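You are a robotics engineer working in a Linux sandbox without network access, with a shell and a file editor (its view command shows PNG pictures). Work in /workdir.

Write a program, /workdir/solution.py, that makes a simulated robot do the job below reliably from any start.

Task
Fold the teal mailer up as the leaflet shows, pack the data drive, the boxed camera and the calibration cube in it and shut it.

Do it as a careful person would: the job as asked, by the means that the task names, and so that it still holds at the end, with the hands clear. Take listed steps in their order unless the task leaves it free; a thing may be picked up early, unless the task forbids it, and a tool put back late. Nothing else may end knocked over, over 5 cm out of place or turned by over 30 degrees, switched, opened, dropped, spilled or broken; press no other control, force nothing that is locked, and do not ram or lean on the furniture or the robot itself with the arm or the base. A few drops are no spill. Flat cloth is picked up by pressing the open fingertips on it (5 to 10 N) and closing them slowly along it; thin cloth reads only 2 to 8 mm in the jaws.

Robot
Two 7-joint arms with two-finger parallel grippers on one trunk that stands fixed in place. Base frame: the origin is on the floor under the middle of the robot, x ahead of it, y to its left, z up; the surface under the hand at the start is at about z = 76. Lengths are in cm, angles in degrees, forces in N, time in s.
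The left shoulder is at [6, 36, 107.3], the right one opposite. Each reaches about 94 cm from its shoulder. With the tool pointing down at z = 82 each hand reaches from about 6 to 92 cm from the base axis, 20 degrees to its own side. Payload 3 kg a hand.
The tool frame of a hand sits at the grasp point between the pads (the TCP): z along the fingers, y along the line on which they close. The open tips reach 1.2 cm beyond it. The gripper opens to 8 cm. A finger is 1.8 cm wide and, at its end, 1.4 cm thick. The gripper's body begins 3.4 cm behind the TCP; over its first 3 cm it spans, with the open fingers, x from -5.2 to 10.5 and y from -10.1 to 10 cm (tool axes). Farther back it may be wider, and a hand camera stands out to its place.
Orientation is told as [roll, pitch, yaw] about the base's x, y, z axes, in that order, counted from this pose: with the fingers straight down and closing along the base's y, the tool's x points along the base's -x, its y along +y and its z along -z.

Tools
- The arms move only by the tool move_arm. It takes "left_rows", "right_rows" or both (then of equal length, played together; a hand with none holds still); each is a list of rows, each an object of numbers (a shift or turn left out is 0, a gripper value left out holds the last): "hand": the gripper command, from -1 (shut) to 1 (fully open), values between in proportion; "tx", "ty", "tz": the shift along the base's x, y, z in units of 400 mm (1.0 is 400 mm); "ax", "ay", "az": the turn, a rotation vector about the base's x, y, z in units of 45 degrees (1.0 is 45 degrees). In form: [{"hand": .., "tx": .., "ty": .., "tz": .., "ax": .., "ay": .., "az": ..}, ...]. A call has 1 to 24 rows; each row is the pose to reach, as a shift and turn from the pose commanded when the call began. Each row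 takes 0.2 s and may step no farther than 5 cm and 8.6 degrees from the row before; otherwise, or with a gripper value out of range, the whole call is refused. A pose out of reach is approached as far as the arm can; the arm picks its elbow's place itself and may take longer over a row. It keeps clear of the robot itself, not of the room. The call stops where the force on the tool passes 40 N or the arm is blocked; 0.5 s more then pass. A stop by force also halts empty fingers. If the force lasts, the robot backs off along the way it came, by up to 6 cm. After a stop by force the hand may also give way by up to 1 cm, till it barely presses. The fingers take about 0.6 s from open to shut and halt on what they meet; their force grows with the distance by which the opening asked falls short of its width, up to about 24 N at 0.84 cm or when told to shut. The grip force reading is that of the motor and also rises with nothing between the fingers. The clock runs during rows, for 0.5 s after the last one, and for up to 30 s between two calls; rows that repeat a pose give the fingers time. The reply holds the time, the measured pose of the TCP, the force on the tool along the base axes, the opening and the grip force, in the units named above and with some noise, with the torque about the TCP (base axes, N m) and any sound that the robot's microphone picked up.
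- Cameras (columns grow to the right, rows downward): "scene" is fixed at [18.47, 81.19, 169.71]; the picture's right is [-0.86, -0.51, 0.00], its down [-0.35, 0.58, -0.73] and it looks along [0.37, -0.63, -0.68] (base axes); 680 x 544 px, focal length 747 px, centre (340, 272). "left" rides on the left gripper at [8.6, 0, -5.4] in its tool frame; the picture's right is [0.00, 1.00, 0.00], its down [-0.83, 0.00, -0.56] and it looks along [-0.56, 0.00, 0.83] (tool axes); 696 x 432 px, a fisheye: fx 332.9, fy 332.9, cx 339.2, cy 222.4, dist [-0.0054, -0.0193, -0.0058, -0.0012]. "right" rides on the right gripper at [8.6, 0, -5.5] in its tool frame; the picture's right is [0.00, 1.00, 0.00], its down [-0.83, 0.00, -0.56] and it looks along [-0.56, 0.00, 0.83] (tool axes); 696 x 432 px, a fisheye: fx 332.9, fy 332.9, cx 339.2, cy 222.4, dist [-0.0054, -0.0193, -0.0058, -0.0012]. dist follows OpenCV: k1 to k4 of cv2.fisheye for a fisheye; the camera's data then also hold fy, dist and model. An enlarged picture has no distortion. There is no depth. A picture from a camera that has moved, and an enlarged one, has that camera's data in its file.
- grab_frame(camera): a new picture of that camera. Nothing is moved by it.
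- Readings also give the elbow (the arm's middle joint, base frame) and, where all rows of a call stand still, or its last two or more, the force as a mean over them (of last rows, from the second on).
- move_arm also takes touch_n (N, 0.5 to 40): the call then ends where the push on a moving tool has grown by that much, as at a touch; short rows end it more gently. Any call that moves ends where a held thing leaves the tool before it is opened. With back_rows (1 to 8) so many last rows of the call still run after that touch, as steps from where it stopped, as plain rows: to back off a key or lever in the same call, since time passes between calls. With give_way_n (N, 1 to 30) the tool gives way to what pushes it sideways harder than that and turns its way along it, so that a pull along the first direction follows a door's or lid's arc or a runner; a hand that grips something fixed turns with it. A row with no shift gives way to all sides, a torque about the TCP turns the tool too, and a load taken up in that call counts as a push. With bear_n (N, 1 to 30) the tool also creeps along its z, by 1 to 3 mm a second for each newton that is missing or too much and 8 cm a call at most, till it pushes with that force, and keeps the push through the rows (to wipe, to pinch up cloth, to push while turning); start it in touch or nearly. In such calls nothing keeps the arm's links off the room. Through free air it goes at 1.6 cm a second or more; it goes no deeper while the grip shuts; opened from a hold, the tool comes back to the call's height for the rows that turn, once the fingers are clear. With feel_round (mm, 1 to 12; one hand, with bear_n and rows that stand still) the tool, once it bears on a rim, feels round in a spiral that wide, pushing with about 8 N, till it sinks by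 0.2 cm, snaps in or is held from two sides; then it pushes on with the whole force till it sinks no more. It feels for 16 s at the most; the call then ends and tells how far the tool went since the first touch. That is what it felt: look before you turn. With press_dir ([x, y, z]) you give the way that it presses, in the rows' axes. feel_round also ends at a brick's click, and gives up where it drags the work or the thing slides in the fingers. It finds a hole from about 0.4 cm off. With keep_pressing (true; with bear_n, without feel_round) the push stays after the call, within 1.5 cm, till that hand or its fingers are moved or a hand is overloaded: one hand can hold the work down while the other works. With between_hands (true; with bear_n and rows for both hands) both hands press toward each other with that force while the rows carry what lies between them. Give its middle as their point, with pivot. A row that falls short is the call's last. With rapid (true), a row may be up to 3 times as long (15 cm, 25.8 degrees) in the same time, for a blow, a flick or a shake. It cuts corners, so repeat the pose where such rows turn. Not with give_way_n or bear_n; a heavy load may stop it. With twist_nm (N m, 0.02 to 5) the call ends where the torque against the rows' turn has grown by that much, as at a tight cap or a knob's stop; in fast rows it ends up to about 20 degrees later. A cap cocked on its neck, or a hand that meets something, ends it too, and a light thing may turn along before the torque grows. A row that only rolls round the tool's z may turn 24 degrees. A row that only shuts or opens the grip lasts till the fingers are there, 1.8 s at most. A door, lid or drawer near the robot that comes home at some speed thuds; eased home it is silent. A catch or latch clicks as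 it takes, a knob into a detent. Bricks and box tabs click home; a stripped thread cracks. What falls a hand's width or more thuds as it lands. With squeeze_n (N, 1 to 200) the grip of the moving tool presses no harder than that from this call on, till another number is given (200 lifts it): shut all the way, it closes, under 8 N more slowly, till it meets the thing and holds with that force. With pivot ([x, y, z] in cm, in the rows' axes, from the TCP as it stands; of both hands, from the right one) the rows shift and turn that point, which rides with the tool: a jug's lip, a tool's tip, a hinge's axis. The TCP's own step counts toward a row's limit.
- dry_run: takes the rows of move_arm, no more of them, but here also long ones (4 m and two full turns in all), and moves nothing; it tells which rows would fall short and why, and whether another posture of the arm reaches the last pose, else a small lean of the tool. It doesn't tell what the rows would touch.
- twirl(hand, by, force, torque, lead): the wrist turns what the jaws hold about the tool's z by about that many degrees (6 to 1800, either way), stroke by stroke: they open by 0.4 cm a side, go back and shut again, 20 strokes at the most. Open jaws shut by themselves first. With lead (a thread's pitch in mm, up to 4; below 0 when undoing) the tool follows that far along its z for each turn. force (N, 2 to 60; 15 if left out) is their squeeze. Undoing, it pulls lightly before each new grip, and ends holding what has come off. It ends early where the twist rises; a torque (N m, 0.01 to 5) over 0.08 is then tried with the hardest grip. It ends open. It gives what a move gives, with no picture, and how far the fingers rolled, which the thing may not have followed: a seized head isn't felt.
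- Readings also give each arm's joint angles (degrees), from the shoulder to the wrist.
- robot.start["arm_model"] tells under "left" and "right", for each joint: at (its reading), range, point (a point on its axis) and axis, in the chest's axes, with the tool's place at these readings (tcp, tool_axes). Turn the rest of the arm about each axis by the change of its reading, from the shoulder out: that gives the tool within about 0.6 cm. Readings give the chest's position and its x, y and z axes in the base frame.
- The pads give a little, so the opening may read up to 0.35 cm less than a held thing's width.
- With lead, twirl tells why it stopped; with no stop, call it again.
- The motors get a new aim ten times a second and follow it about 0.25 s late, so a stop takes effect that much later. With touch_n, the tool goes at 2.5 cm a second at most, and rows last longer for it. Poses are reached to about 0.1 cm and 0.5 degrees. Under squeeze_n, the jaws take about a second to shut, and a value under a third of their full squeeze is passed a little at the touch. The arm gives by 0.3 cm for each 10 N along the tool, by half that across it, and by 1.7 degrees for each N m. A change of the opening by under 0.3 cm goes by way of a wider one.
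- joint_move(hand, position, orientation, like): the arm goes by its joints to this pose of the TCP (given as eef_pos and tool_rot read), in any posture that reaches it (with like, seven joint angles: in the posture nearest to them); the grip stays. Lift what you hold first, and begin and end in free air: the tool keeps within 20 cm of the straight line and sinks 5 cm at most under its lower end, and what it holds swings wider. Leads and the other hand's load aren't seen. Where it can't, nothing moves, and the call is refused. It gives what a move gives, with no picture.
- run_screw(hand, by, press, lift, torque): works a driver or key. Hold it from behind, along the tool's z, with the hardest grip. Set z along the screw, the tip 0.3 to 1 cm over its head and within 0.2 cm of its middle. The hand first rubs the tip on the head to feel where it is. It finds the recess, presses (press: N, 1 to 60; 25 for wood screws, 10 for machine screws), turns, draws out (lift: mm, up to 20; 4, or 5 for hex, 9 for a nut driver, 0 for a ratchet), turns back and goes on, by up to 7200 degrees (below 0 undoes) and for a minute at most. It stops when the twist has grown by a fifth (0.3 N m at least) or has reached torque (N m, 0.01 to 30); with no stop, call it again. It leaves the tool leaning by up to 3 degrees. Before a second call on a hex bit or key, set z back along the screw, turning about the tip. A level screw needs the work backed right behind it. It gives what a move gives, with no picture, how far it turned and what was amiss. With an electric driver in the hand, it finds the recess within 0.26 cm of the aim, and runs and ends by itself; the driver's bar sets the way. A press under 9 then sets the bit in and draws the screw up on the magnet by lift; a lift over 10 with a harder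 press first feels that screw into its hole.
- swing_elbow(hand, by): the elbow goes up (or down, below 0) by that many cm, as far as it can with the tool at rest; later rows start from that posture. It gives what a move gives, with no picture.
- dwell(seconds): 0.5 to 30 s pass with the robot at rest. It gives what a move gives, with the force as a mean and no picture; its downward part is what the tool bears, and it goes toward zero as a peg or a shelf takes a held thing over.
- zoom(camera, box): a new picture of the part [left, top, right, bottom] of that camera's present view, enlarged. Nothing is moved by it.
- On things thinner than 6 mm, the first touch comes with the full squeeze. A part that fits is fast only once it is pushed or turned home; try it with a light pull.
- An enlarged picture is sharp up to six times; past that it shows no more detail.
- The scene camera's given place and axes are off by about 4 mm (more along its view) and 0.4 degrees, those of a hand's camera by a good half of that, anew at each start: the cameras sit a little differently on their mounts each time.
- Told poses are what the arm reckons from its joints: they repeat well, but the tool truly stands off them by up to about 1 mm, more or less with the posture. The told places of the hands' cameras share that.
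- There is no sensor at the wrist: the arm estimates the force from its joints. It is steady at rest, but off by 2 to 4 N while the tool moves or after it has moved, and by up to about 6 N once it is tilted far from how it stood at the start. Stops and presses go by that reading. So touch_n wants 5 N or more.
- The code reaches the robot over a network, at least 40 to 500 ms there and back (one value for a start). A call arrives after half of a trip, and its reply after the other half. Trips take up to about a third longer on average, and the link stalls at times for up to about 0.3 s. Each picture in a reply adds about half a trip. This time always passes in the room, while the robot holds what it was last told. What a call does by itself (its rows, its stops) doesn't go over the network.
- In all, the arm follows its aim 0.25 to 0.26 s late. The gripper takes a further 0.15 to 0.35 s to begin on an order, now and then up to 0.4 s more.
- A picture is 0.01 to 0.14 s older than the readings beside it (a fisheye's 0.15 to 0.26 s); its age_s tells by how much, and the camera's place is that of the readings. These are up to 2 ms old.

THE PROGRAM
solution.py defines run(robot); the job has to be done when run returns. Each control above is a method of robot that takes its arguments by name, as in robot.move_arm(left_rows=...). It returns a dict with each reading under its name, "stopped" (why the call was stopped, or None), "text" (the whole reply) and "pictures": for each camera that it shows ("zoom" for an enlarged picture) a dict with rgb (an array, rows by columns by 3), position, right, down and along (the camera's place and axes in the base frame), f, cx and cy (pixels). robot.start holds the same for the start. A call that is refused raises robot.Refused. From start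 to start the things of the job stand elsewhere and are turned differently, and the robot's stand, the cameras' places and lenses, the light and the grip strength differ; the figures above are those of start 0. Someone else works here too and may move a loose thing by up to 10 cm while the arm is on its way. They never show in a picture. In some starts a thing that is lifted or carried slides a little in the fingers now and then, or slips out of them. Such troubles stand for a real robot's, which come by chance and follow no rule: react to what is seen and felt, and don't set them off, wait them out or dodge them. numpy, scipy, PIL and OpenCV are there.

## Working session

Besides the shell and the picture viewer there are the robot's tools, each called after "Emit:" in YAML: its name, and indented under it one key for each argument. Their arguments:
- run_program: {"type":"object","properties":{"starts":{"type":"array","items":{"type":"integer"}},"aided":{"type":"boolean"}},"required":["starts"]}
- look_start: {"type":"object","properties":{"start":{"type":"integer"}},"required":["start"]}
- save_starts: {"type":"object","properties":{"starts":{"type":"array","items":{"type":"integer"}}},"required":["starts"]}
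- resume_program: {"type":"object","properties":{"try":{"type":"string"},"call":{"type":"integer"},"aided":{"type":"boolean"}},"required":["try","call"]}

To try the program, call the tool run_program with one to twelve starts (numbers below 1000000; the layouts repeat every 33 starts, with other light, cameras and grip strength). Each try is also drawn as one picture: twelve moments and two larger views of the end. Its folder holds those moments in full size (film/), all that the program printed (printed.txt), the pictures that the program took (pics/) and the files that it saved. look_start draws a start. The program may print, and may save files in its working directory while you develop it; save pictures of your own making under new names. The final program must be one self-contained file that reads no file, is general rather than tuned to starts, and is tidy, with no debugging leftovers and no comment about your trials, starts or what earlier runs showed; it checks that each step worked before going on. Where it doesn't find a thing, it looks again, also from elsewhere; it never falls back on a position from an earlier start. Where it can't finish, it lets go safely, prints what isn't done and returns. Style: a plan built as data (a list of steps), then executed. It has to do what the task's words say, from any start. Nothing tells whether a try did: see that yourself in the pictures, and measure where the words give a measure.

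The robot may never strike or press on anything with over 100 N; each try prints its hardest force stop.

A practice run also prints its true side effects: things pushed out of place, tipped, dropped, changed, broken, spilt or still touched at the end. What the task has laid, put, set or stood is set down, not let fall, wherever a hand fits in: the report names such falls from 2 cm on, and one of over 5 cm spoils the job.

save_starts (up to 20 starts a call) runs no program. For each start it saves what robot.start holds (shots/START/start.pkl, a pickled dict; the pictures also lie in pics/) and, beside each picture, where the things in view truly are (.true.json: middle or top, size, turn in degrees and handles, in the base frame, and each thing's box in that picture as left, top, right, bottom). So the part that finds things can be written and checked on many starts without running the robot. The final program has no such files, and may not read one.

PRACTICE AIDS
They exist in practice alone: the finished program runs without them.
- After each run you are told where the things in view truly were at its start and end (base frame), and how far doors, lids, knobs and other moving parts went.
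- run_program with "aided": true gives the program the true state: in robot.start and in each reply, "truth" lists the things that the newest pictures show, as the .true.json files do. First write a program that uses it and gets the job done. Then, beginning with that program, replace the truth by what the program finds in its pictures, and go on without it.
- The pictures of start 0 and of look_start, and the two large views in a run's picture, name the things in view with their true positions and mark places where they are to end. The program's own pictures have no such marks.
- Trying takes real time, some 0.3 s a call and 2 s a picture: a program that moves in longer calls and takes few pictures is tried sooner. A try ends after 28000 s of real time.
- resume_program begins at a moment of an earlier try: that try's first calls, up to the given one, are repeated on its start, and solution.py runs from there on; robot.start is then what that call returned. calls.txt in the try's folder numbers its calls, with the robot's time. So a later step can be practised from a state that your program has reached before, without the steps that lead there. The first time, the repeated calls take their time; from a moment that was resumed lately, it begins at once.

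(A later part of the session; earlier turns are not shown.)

```bash
cd /workdir/dev; ls -la; wc -l p*.py aid2.py; cat b.sh; cat p0_geo.py p1_arm.py
```

```text
total 276
drwxr-xr-x 3 agent agent  4096 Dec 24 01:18 .
drwxr-xr-x 8 agent agent  4096 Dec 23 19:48 ..
-rw-r--r-- 1 agent agent  4212 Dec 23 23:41 aid.py
-rw-r--r-- 1 agent agent  8294 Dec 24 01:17 aid2.py
-rwxr-xr-x 1 agent agent   375 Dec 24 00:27 b.sh
-rw-r--r-- 1 agent agent  3568 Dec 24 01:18 dry.py
-rw-r--r-- 1 agent agent   866 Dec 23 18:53 e1.py
-rw-r--r-- 1 agent agent  1356 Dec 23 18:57 e2.py
-rw-r--r-- 1 agent agent  1062 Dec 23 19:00 e3.py
-rw-r--r-- 1 agent agent  1693 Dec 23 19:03 e4.py
-rw-r--r-- 1 agent agent  1428 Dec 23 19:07 e4b.py
-rw-r--r-- 1 agent agent  1090 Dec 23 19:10 e5.py
-rw-r--r-- 1 agent agent  1696 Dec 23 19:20 e6.py
-rw-r--r-- 1 agent agent   684 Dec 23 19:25 e7.py
-rw-r--r-- 1 agent agent  1258 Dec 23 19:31 e8.py
-rw-r--r-- 1 agent agent  2248 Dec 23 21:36 emu.py
-rw-r--r-- 1 agent agent   534 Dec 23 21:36 k1.py
-rw-r--r-- 1 agent agent   951 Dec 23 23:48 k2.py
-rw-r--r-- 1 agent agent  2706 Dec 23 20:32 kin.py
-rw-r--r-- 1 agent agent  2335 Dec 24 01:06 lab.py
-rw-r--r-- 1 agent agent   935 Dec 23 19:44 lay.py
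-rw-r--r-- 1 agent agent  4390 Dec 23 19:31 lib0.py
-rw-r--r-- 1 agent agent   336 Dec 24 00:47 mkres.py
-rw-r--r-- 1 agent agent  1434 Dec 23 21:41 model.py
-rw-r--r-- 1 agent agent   396 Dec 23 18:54 mont.py
drwxr-xr-x 2 agent agent  4096 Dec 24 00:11 old
-rw-r--r-- 1 agent agent  5315 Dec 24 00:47 p0_geo.py
-rw-r--r-- 1 agent agent 11038 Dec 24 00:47 p1_arm.py
-rw-r--r-- 1 agent agent  8540 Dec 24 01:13 p2_see.py
-rw-r--r-- 1 agent agent 11337 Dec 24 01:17 p3_eyes.py
-rw-r--r-- 1 agent agent 30085 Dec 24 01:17 p4_job.py
-rw-r--r-- 1 agent agent  2816 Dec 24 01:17 p5_plan.py
-rw-r--r-- 1 agent agent  1122 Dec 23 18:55 rect.py
-rw-r--r-- 1 agent agent  1007 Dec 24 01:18 res.py
-rw-r--r-- 1 agent agent 12354 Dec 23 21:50 s1.py
-rw-r--r-- 1 agent agent  5802 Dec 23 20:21 s1_old.py
-rw-r--r-- 1 agent agent  4321 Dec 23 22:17 s2.py
-rw-r--r-- 1 agent agent  5331 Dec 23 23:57 s3.py
-rw-r--r-- 1 agent agent   202 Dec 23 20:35 t1.py
-rw-r--r-- 1 agent agent   359 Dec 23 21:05 t2.py
-rw-r--r-- 1 agent agent   310 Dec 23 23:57 t3.py
-rw-r--r-- 1 agent agent   522 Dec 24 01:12 tc.py
-rw-r--r-- 1 agent agent  2199 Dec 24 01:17 tm.py
-rw-r--r-- 1 agent agent  3712 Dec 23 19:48 view.py
-rw-r--r-- 1 agent agent  1005 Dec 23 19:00 xl.py
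  165 p0_geo.py
  208 p1_arm.py
  166 p2_see.py
  216 p3_eyes.py
  631 p4_job.py
   67 p5_plan.py
  127 aid2.py
 1580 total
#!/bin/bash
# b.sh truth|own|final [extra files]
cd /workdir/dev; m=$1; shift
cat p0_geo.py p1_arm.py p2_see.py p3_eyes.py p4_job.py p5_plan.py > ../solution.py
if [ $m != final ]; then
  if [ $m = truth ]; then echo "TRUTH = True" >> ../solution.py; else echo "TRUTH = False" >> ../solution.py; fi
  cat aid2.py "$@" >> ../solution.py
fi
python -m py_compile ../solution.py
import math
import re
from collections import namedtuple

import cv2
import numpy as np
from scipy import ndimage, optimize
from scipy.spatial.transform import Rotation

LEFT, RIGHT = 1, -1
NAME = {LEFT: "left", RIGHT: "right"}
TABLE = 76.0


class Trouble(Exception):
    """A step has not done what it should."""


def require(condition, complaint):
    if not condition:
        raise Trouble(complaint)


# ---------------------------------------------------------------- geometry

def vec(*x):
    return np.array(x, float)


def sin(deg):
    return math.sin(math.radians(deg))


def cos(deg):
    return math.cos(math.radians(deg))


def shift(*xyz):
    pose = np.eye(4)
    pose[:3, 3] = xyz
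    return pose


def turn(axis, deg, about=(0, 0, 0)):
    pose = np.eye(4)
    pose[:3, :3] = Rotation.from_rotvec(np.multiply(axis, deg), degrees=True).as_matrix()
    pose[:3, 3] = about - pose[:3, :3] @ about
    return pose


def rx(deg):
    return turn((1, 0, 0), deg)


def ry(deg):
    return turn((0, 1, 0), deg)


def rz(deg):
    return turn((0, 0, 1), deg)


def apply(pose, points):
    return np.asarray(points, float) @ pose[:3, :3].T + pose[:3, 3]


def inv(pose):
    return np.linalg.inv(pose)


def rotvec(a, b):
    """The turn that takes pose a to pose b, in degrees about the base's axes."""
    return Rotation.from_matrix(b[:3, :3] @ a[:3, :3].T).as_rotvec(degrees=True)


def heading(pose):
    return math.degrees(math.atan2(pose[1, 0], pose[0, 0]))


def wrap(deg, period=360):
    return (deg + period / 2) % period - period / 2


def sweep(first, last, step):
    """Values from first (left out) to last, no farther apart than step."""
    return np.linspace(first, last, max(1, math.ceil(abs(last - first) / step)) + 1)[1:]


# ---------------------------------------------------------------- the mailer
# Mailer axes: origin on the table under the middle of the base, u towards the
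# lid, v to the left, w up.  Outlines are those of the flat blank, in cm.

CARD = 0.3
HINGE_U, HINGE_V = 5.65, 9.33        # creases round the base
WALL = 5.78                          # height of a wall above its crease
EAR_V, WING_V = 8.99, 8.16           # creases of the ears and the wings
LID_U, TUCK_U = 11.46, 22.4          # creases of the lid and the tuck
TOP_V, INNER_V, END_V = 15.13, 15.8, 21.4


def mirrored(half):
    return half + [(u, -v) for u, v in reversed(half)]


def make_panels():
    """name -> (parent, a point on the crease, the crease's axis, outline)"""
    notch = [(-11.43 + 1.05 * cos(a), 1.05 * sin(a)) for a in (15, 50, 90)]
    panels = {
        "base": (None, (0, 0), (0, 0, 0), mirrored([(-HINGE_U, HINGE_V), (HINGE_U, HINGE_V)])),
        "front": ("base", (-HINGE_U, 0), (0, 1, 0), mirrored(notch + [(-11.43, EAR_V), (-HINGE_U, EAR_V)])),
        "back": ("base", (HINGE_U, 0), (0, -1, 0), mirrored([(HINGE_U, EAR_V), (LID_U, EAR_V)])),
        "lid": ("back", (LID_U, 0), (0, -1, 0), mirrored([(LID_U, WING_V), (TUCK_U, WING_V)])),
        "tuck": ("lid", (TUCK_U, 0), (0, -1, 0),
                 mirrored([(TUCK_U, 7.7), (25.5, 7.7), (26.5, 7.43), (27.23, 6.7), (27.5, 5.7)])),
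    }
    ear = [(11.2, EAR_V), (11.05, 11.7), (9.6, 14.2), (6.3, 14.2), (5.95, 13.8), (5.95, EAR_V)]
    wing = [(21.6, WING_V), (20.0, 13.07), (16.4, 13.07), (14.2, 11.8), (12.7, 10.2), (11.8, 8.6), (11.8, WING_V)]
    for s in (LEFT, RIGHT):
        for name, parent, v, outline in (
                ("front ear", "front", EAR_V, [(-u, v) for u, v in ear]),
                ("back ear", "back", EAR_V, ear),
                ("wing", "lid", WING_V, wing),
                ("outer", "base", HINGE_V, [(-5.77, HINGE_V), (-5.77, TOP_V), (5.77, TOP_V), (5.77, HINGE_V)]),
                ("top", ("outer", s), TOP_V, [(-5.4, TOP_V), (-5.4, INNER_V), (5.4, INNER_V), (5.4, TOP_V)]),
                ("inner", ("top", s), INNER_V, [(-5.4, INNER_V), (-5.07, END_V), (5.07, END_V), (5.4, INNER_V)])):
            panels[name, s] = (parent, (0, s * v), (s, 0, 0), [(a, s * b) for a, b in outline])
    return panels


PANELS = make_panels()


def unfold(angles):
    """For each panel, the pose that carries it from the flat blank to its place at these crease angles."""
    poses = {}
    for name, (parent, point, axis, _) in PANELS.items():
        own = turn(axis, angles.get(name, 0.0), vec(*point, CARD / 2))
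        poses[name] = own if parent is None else poses[parent] @ own
    return poses


# ---------------------------------------------------------------- the hands

DOWN = np.diag([-1.0, 1.0, -1.0, 1.0])
TIP = 1.2            # from the grasp point to the fingertips
FINGER = 1.4         # a finger's thickness
HALF_PAD = 0.88      # half of a finger's width
OPEN = 8.0
LENS = (8.6, 0, -5.4)


def along_u(side, lean=0.0, tilt=0.0):
    """Jaws closing along u, camera outward; lean is outward, tilt is towards the lid."""
    return ry(tilt) @ rx(-side * lean) @ rz(-90 * side) @ DOWN


def along_v(side, lean=0.0, tilt=0.0, yaw=0.0):
    """Jaws closing along v, camera towards the robot unless turned by yaw."""
    return ry(tilt) @ rx(-side * lean) @ rz(yaw) @ DOWN


def put(attitude, point, own=(0, 0, TIP)):
    """The tool pose with this attitude that brings the tool's own point to the given point."""
    return shift(*point) @ attitude @ shift(*-vec(*own))



class Linkage:
    """The joints of one arm, to foresee the postures that a path takes it through."""

    SEEDS = [(*upper, wrist) for wrist in (-130, -20, 80) for upper in (
        (45, 25, -25, 120, 35, 40), (20, 20, 0, 120, 0, 45), (-5, 30, 30, 120, -20, 45),
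        (-25, 45, 55, 120, -45, 45), (-40, 70, 75, 115, -70, 60))]

    def __init__(self, model, chest):
        self.chest = vec(*chest)
        self.axes = np.array([a / np.linalg.norm(a) for a in np.array(model["axis"])])
        self.points, self.at = np.array(model["point"]), np.array(model["at"])
        self.low, self.high = np.array(model["range"]).T
        self.tool = shift(*model["tcp"])
        self.tool[:3, :3] = np.transpose(model["tool_axes"])
        self.shoulder = self.chest + self.points[0]
        self.span = sum(np.linalg.norm(self.points[b] - self.points[a]) for a, b in ((0, 3), (3, 4)))
        self.wrist = apply(inv(self.tool), self.points[4])

    def spare(self, pose):
        """How much farther the arm could stretch with the tool in this pose."""
        x, y, z = (self.shoulder - pose[:3, 3]) @ pose[:3, :3]
        return self.span - math.hypot(math.hypot(x, y) - math.hypot(*self.wrist[:2]), z - self.wrist[2])

    def forward(self, joints):
        """The tool's pose, a point on each joint and each joint's axis."""
        pose, points, axes = shift(*self.chest), [], []
        for axis, point, angle in zip(self.axes, self.points, np.radians(joints - self.at)):
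            points.append(pose[:3, :3] @ point + pose[:3, 3])
            axes.append(pose[:3, :3] @ axis)
            pose[:3, :3] = pose[:3, :3] @ cv2.Rodrigues(axis * angle)[0]
            pose[:3, 3] = points[-1] - pose[:3, :3] @ point
        return pose @ self.tool, np.array(points), np.array(axes)

    def follow(self, joints, goal, rounds=2):
        """The joints after the least motion that takes the tool to a goal near by."""
        for _ in range(rounds):
            pose, points, axes = self.forward(joints)
            rates = np.vstack([np.cross(axes, pose[:3, 3] - points).T / 100, axes.T])
            miss = np.r_[(goal - pose)[:3, 3] / 100, cv2.Rodrigues(goal[:3, :3] @ pose[:3, :3].T)[0].ravel()]
            change = np.degrees(rates.T @ np.linalg.solve(rates @ rates.T + 1e-4 * np.eye(6), miss))
            joints = np.clip(joints + change * min(1, 20 / (abs(change).max() + 1e-9)), self.low, self.high)
        return joints

    def balls(self, joints):
        """Centres and radii of balls that fill the arm from the elbow on."""
        pose, points, _ = self.forward(joints)
        chain = [points[3], points[4], apply(pose, (0, 0, -22)), apply(pose, (0, 0, -13))]
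        centres = np.vstack([np.linspace(a, b, n, endpoint=False) for a, b, n in zip(chain, chain[1:], (8, 2, 2))]
                            + [apply(pose, [(0, 0, -13), (0, -8, -7), (0, 0, -7), (0, 8, -7), (9, 0, -6)])])
        return centres, np.r_[[7.0] * 8, 6.0, 6.0, 5.5, 5.0, 4.5, 2.5, 2.5, 2.5, 2.0]

    def strain(self, joints, goal, other):
        """How near a posture is to each of the arm's limits: 0 is easy, 1 is at the limit."""
        pose, points, _ = self.forward(joints)
        centres, radii = self.balls(joints)
        apart = np.linalg.norm(centres[:, None] - other[0], axis=2) - radii[:, None] - other[1]
        return np.maximum(0, vec(
            np.linalg.norm((goal - pose)[:3, 3]) * 4,
            1 - min((joints - self.low).min(), (self.high - joints).min()) / 20,
            1 - joints[5] / 25,
            1 - apart[:13].min() / 12,
            1 - (np.hypot(*points[3][:2]) - 20) / 15,
            1 - (centres[:12, 2] - radii[:12] - TABLE).min() / 6))

    def best_start(self, path, other, now):
        """The posture at the path's first pose from which the arm follows the path most easily."""
        trials = []
        for seed in [now] + self.SEEDS:
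            start = self.follow(vec(*seed), path[0], 16)
            if any(abs(start - known).max() < 8 for _, known in trials):
                continue
            joints, worst = start, 0
            for pose in path:
                joints = self.follow(joints, pose)
                worst = np.maximum(worst, self.strain(joints, pose, other))
                if worst.max() > 3:
                    break
            trials.append(((worst ** 2).sum() + 0.001 * abs(start - now).max(), start))
        return min(trials, key=lambda trial: trial[0])


class Arms:
    """Both arms: turns poses into rows and keeps track of what was last commanded."""

    def __init__(self, robot):
        self.robot = robot
        self.reading, self.clicks = robot.start, 0
        self.aim = {side: self.pose(side) for side in NAME}
        self.gap = {side: min(OPEN, self.width(side)) for side in NAME}
        self.links = {side: Linkage(robot.start["arm_model"][name], robot.start["chest position"])
                      for side, name in NAME.items()}

    def pose(self, side):
        roll, pitch, yaw = self.reading[NAME[side] + "_tool_rot"]
        return shift(*self.reading[NAME[side] + "_eef_pos"]) @ rz(yaw) @ ry(pitch) @ rx(roll) @ DOWN

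    def force(self, side):
        return vec(*self.reading[NAME[side] + "_contact_force"])

    def joints(self, side):
        return vec(*self.reading[NAME[side] + "_joint angles"])

    def width(self, side):
        return self.reading[NAME[side] + "_grip_width"]

    def note(self, reply):
        self.reading = reply
        self.clicks += sum(line.count("click") for line in reply["text"].splitlines() if line.startswith("heard"))
        return reply

    @staticmethod
    def track(pose, gap, stops, step, swing):
        """Rows (pose, opening) through the stops; a stop is a pose or a pair of pose and opening."""
        rows = []
        for stop in stops:
            goal, goal_gap = stop if isinstance(stop, tuple) else (stop, gap)
            move, spin = goal[:3, 3] - pose[:3, 3], rotvec(pose, goal)
            count = max(1, math.ceil(max(np.linalg.norm(move) / step, np.linalg.norm(spin) / swing) - 1e-6))
            for k in np.arange(1, count + 1) / count:
                rows.append((shift(*(k * move)) @ turn(spin, k, pose[:3, 3]) @ pose, goal_gap))
            pose, gap = goal, goal_gap
        return rows

    def play(self, paths, step=4.0, swing=8.0, patience=3, **options):
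        """Moves the hands through their stops; tells whether they got to the end unstopped."""
        tracks = {side: self.track(self.aim[side], self.gap[side], stops, step, swing) for side, stops in paths.items()}
        length = max(map(len, tracks.values()))
        for rows in tracks.values():
            rows += rows[-1:] * (length - len(rows))
        for first in range(0, length, 24):
            call = {}
            for side, rows in tracks.items():
                start, call[NAME[side] + "_rows"] = self.aim[side], []
                for pose, gap in rows[first:first + 24]:
                    values = (*(pose[:3, 3] - start[:3, 3]) / 40, *rotvec(start, pose) / 45, gap / 4 - 1)
                    call[NAME[side] + "_rows"].append(
                        dict(zip(("tx", "ty", "tz", "ax", "ay", "az", "hand"), map(float, values))))
                    self.aim[side], self.gap[side] = pose, gap
            reply = self.note(self.robot.move_arm(**call, **options))
            short = any(np.linalg.norm((self.pose(side) - self.aim[side])[:3, 3])
                        > 0.8 + 0.04 * np.linalg.norm(self.force(side)) for side in paths)
            if reply["stopped"] or short or "bear_n" in options:
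                for side in paths:
                    self.aim[side] = self.pose(side)
                sprung = re.search(r"row (\d+) \((\w+) hand\): the held thing left", reply["stopped"] or "")
                if sprung and patience and self.gap[LEFT if sprung[2] == "left" else RIGHT] > 0:
                    # Card that was only being pushed has snapped off the fingers: go on.
                    rest = {side: rows[first + int(sprung[1]) - 1:] for side, rows in tracks.items()}
                    return self.play(rest, step, swing, patience - 1, **options)
                if reply["stopped"] or "bear_n" not in options:
                    return False
        return True

    def move(self, side, *stops, **options):
        self.move_both({side: stops}, **options)

    def move_both(self, paths, **options):
        if not self.play(paths, **options):
            reasons = [line for line in self.reading["text"].splitlines() if "reach" in line]
            raise Trouble(self.reading["stopped"] or " ".join(reasons) or "an arm did not get where it was sent")

    def touch(self, side, goal, force=6.0, step=0.3):
        """Goes towards the goal till the hand meets something; tells whether it did."""
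        self.play({side: [goal]}, step=step, touch_n=force)
        return bool(self.reading["stopped"])

    def bear(self, side, force, **options):
        """Presses down and keeps doing so."""
        self.play({side: [self.aim[side]] * 3}, bear_n=force, keep_pressing=True, press_dir=[0, 0, -1], **options)

    def jaws(self, side, gap, **options):
        self.move(side, (self.aim[side], gap), **options)
        return self.width(side)

    def prepare(self, side, stops):
        """Takes, in free air, the posture that suits the stops to come."""
        start = self.aim[side]
        path = [start] + [pose for pose, _ in self.track(start, 0, stops, 6, 12)]
        _, joints = self.links[side].best_start(path, self.links[-side].balls(self.joints(-side)), self.joints(side))
        angles = Rotation.from_matrix((start @ inv(DOWN))[:3, :3]).as_euler("xyz", degrees=True)
        if abs(joints - self.joints(side)).max() > 10:
            self.note(self.robot.joint_move(hand=NAME[side], position=start[:3, 3].tolist(),
                                            orientation=angles.tolist(), like=joints.tolist()))
            self.aim[side] = self.pose(side)
            require(not self.reading["stopped"], self.reading["stopped"])

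    def wait(self, seconds):
        self.note(self.robot.dwell(seconds=seconds))

    def rise(self, side, height):
        """Takes the hand straight up from wherever it has come to rest."""
        self.aim[side] = self.pose(side)
        self.play({side: [shift(0, 0, 2) @ self.aim[side]]}, step=1)
        self.aim[side] = self.pose(side)
        self.move(side, shift(0, 0, height - 2) @ self.aim[side])

    def balls(self):
        """Centres and radii of balls that cover both arms with their fingers."""
        centres, radii = [], []
        for side, link in self.links.items():
            half = self.width(side) / 2
            fingers = [(0, way * (half + y), z) for way in (-1, 1) for y, z in ((0.7, 0.4), (1.1, -1.2), (2, -2.8))]
            arm = link.balls(self.joints(side))
            centres += [arm[0], apply(self.pose(side), fingers + [(0, y, -6) for y in (-4, 4)])]
            radii += [arm[1], [1.4] * 6 + [2.6] * 2]
        return np.vstack(centres), np.concatenate(radii)
```

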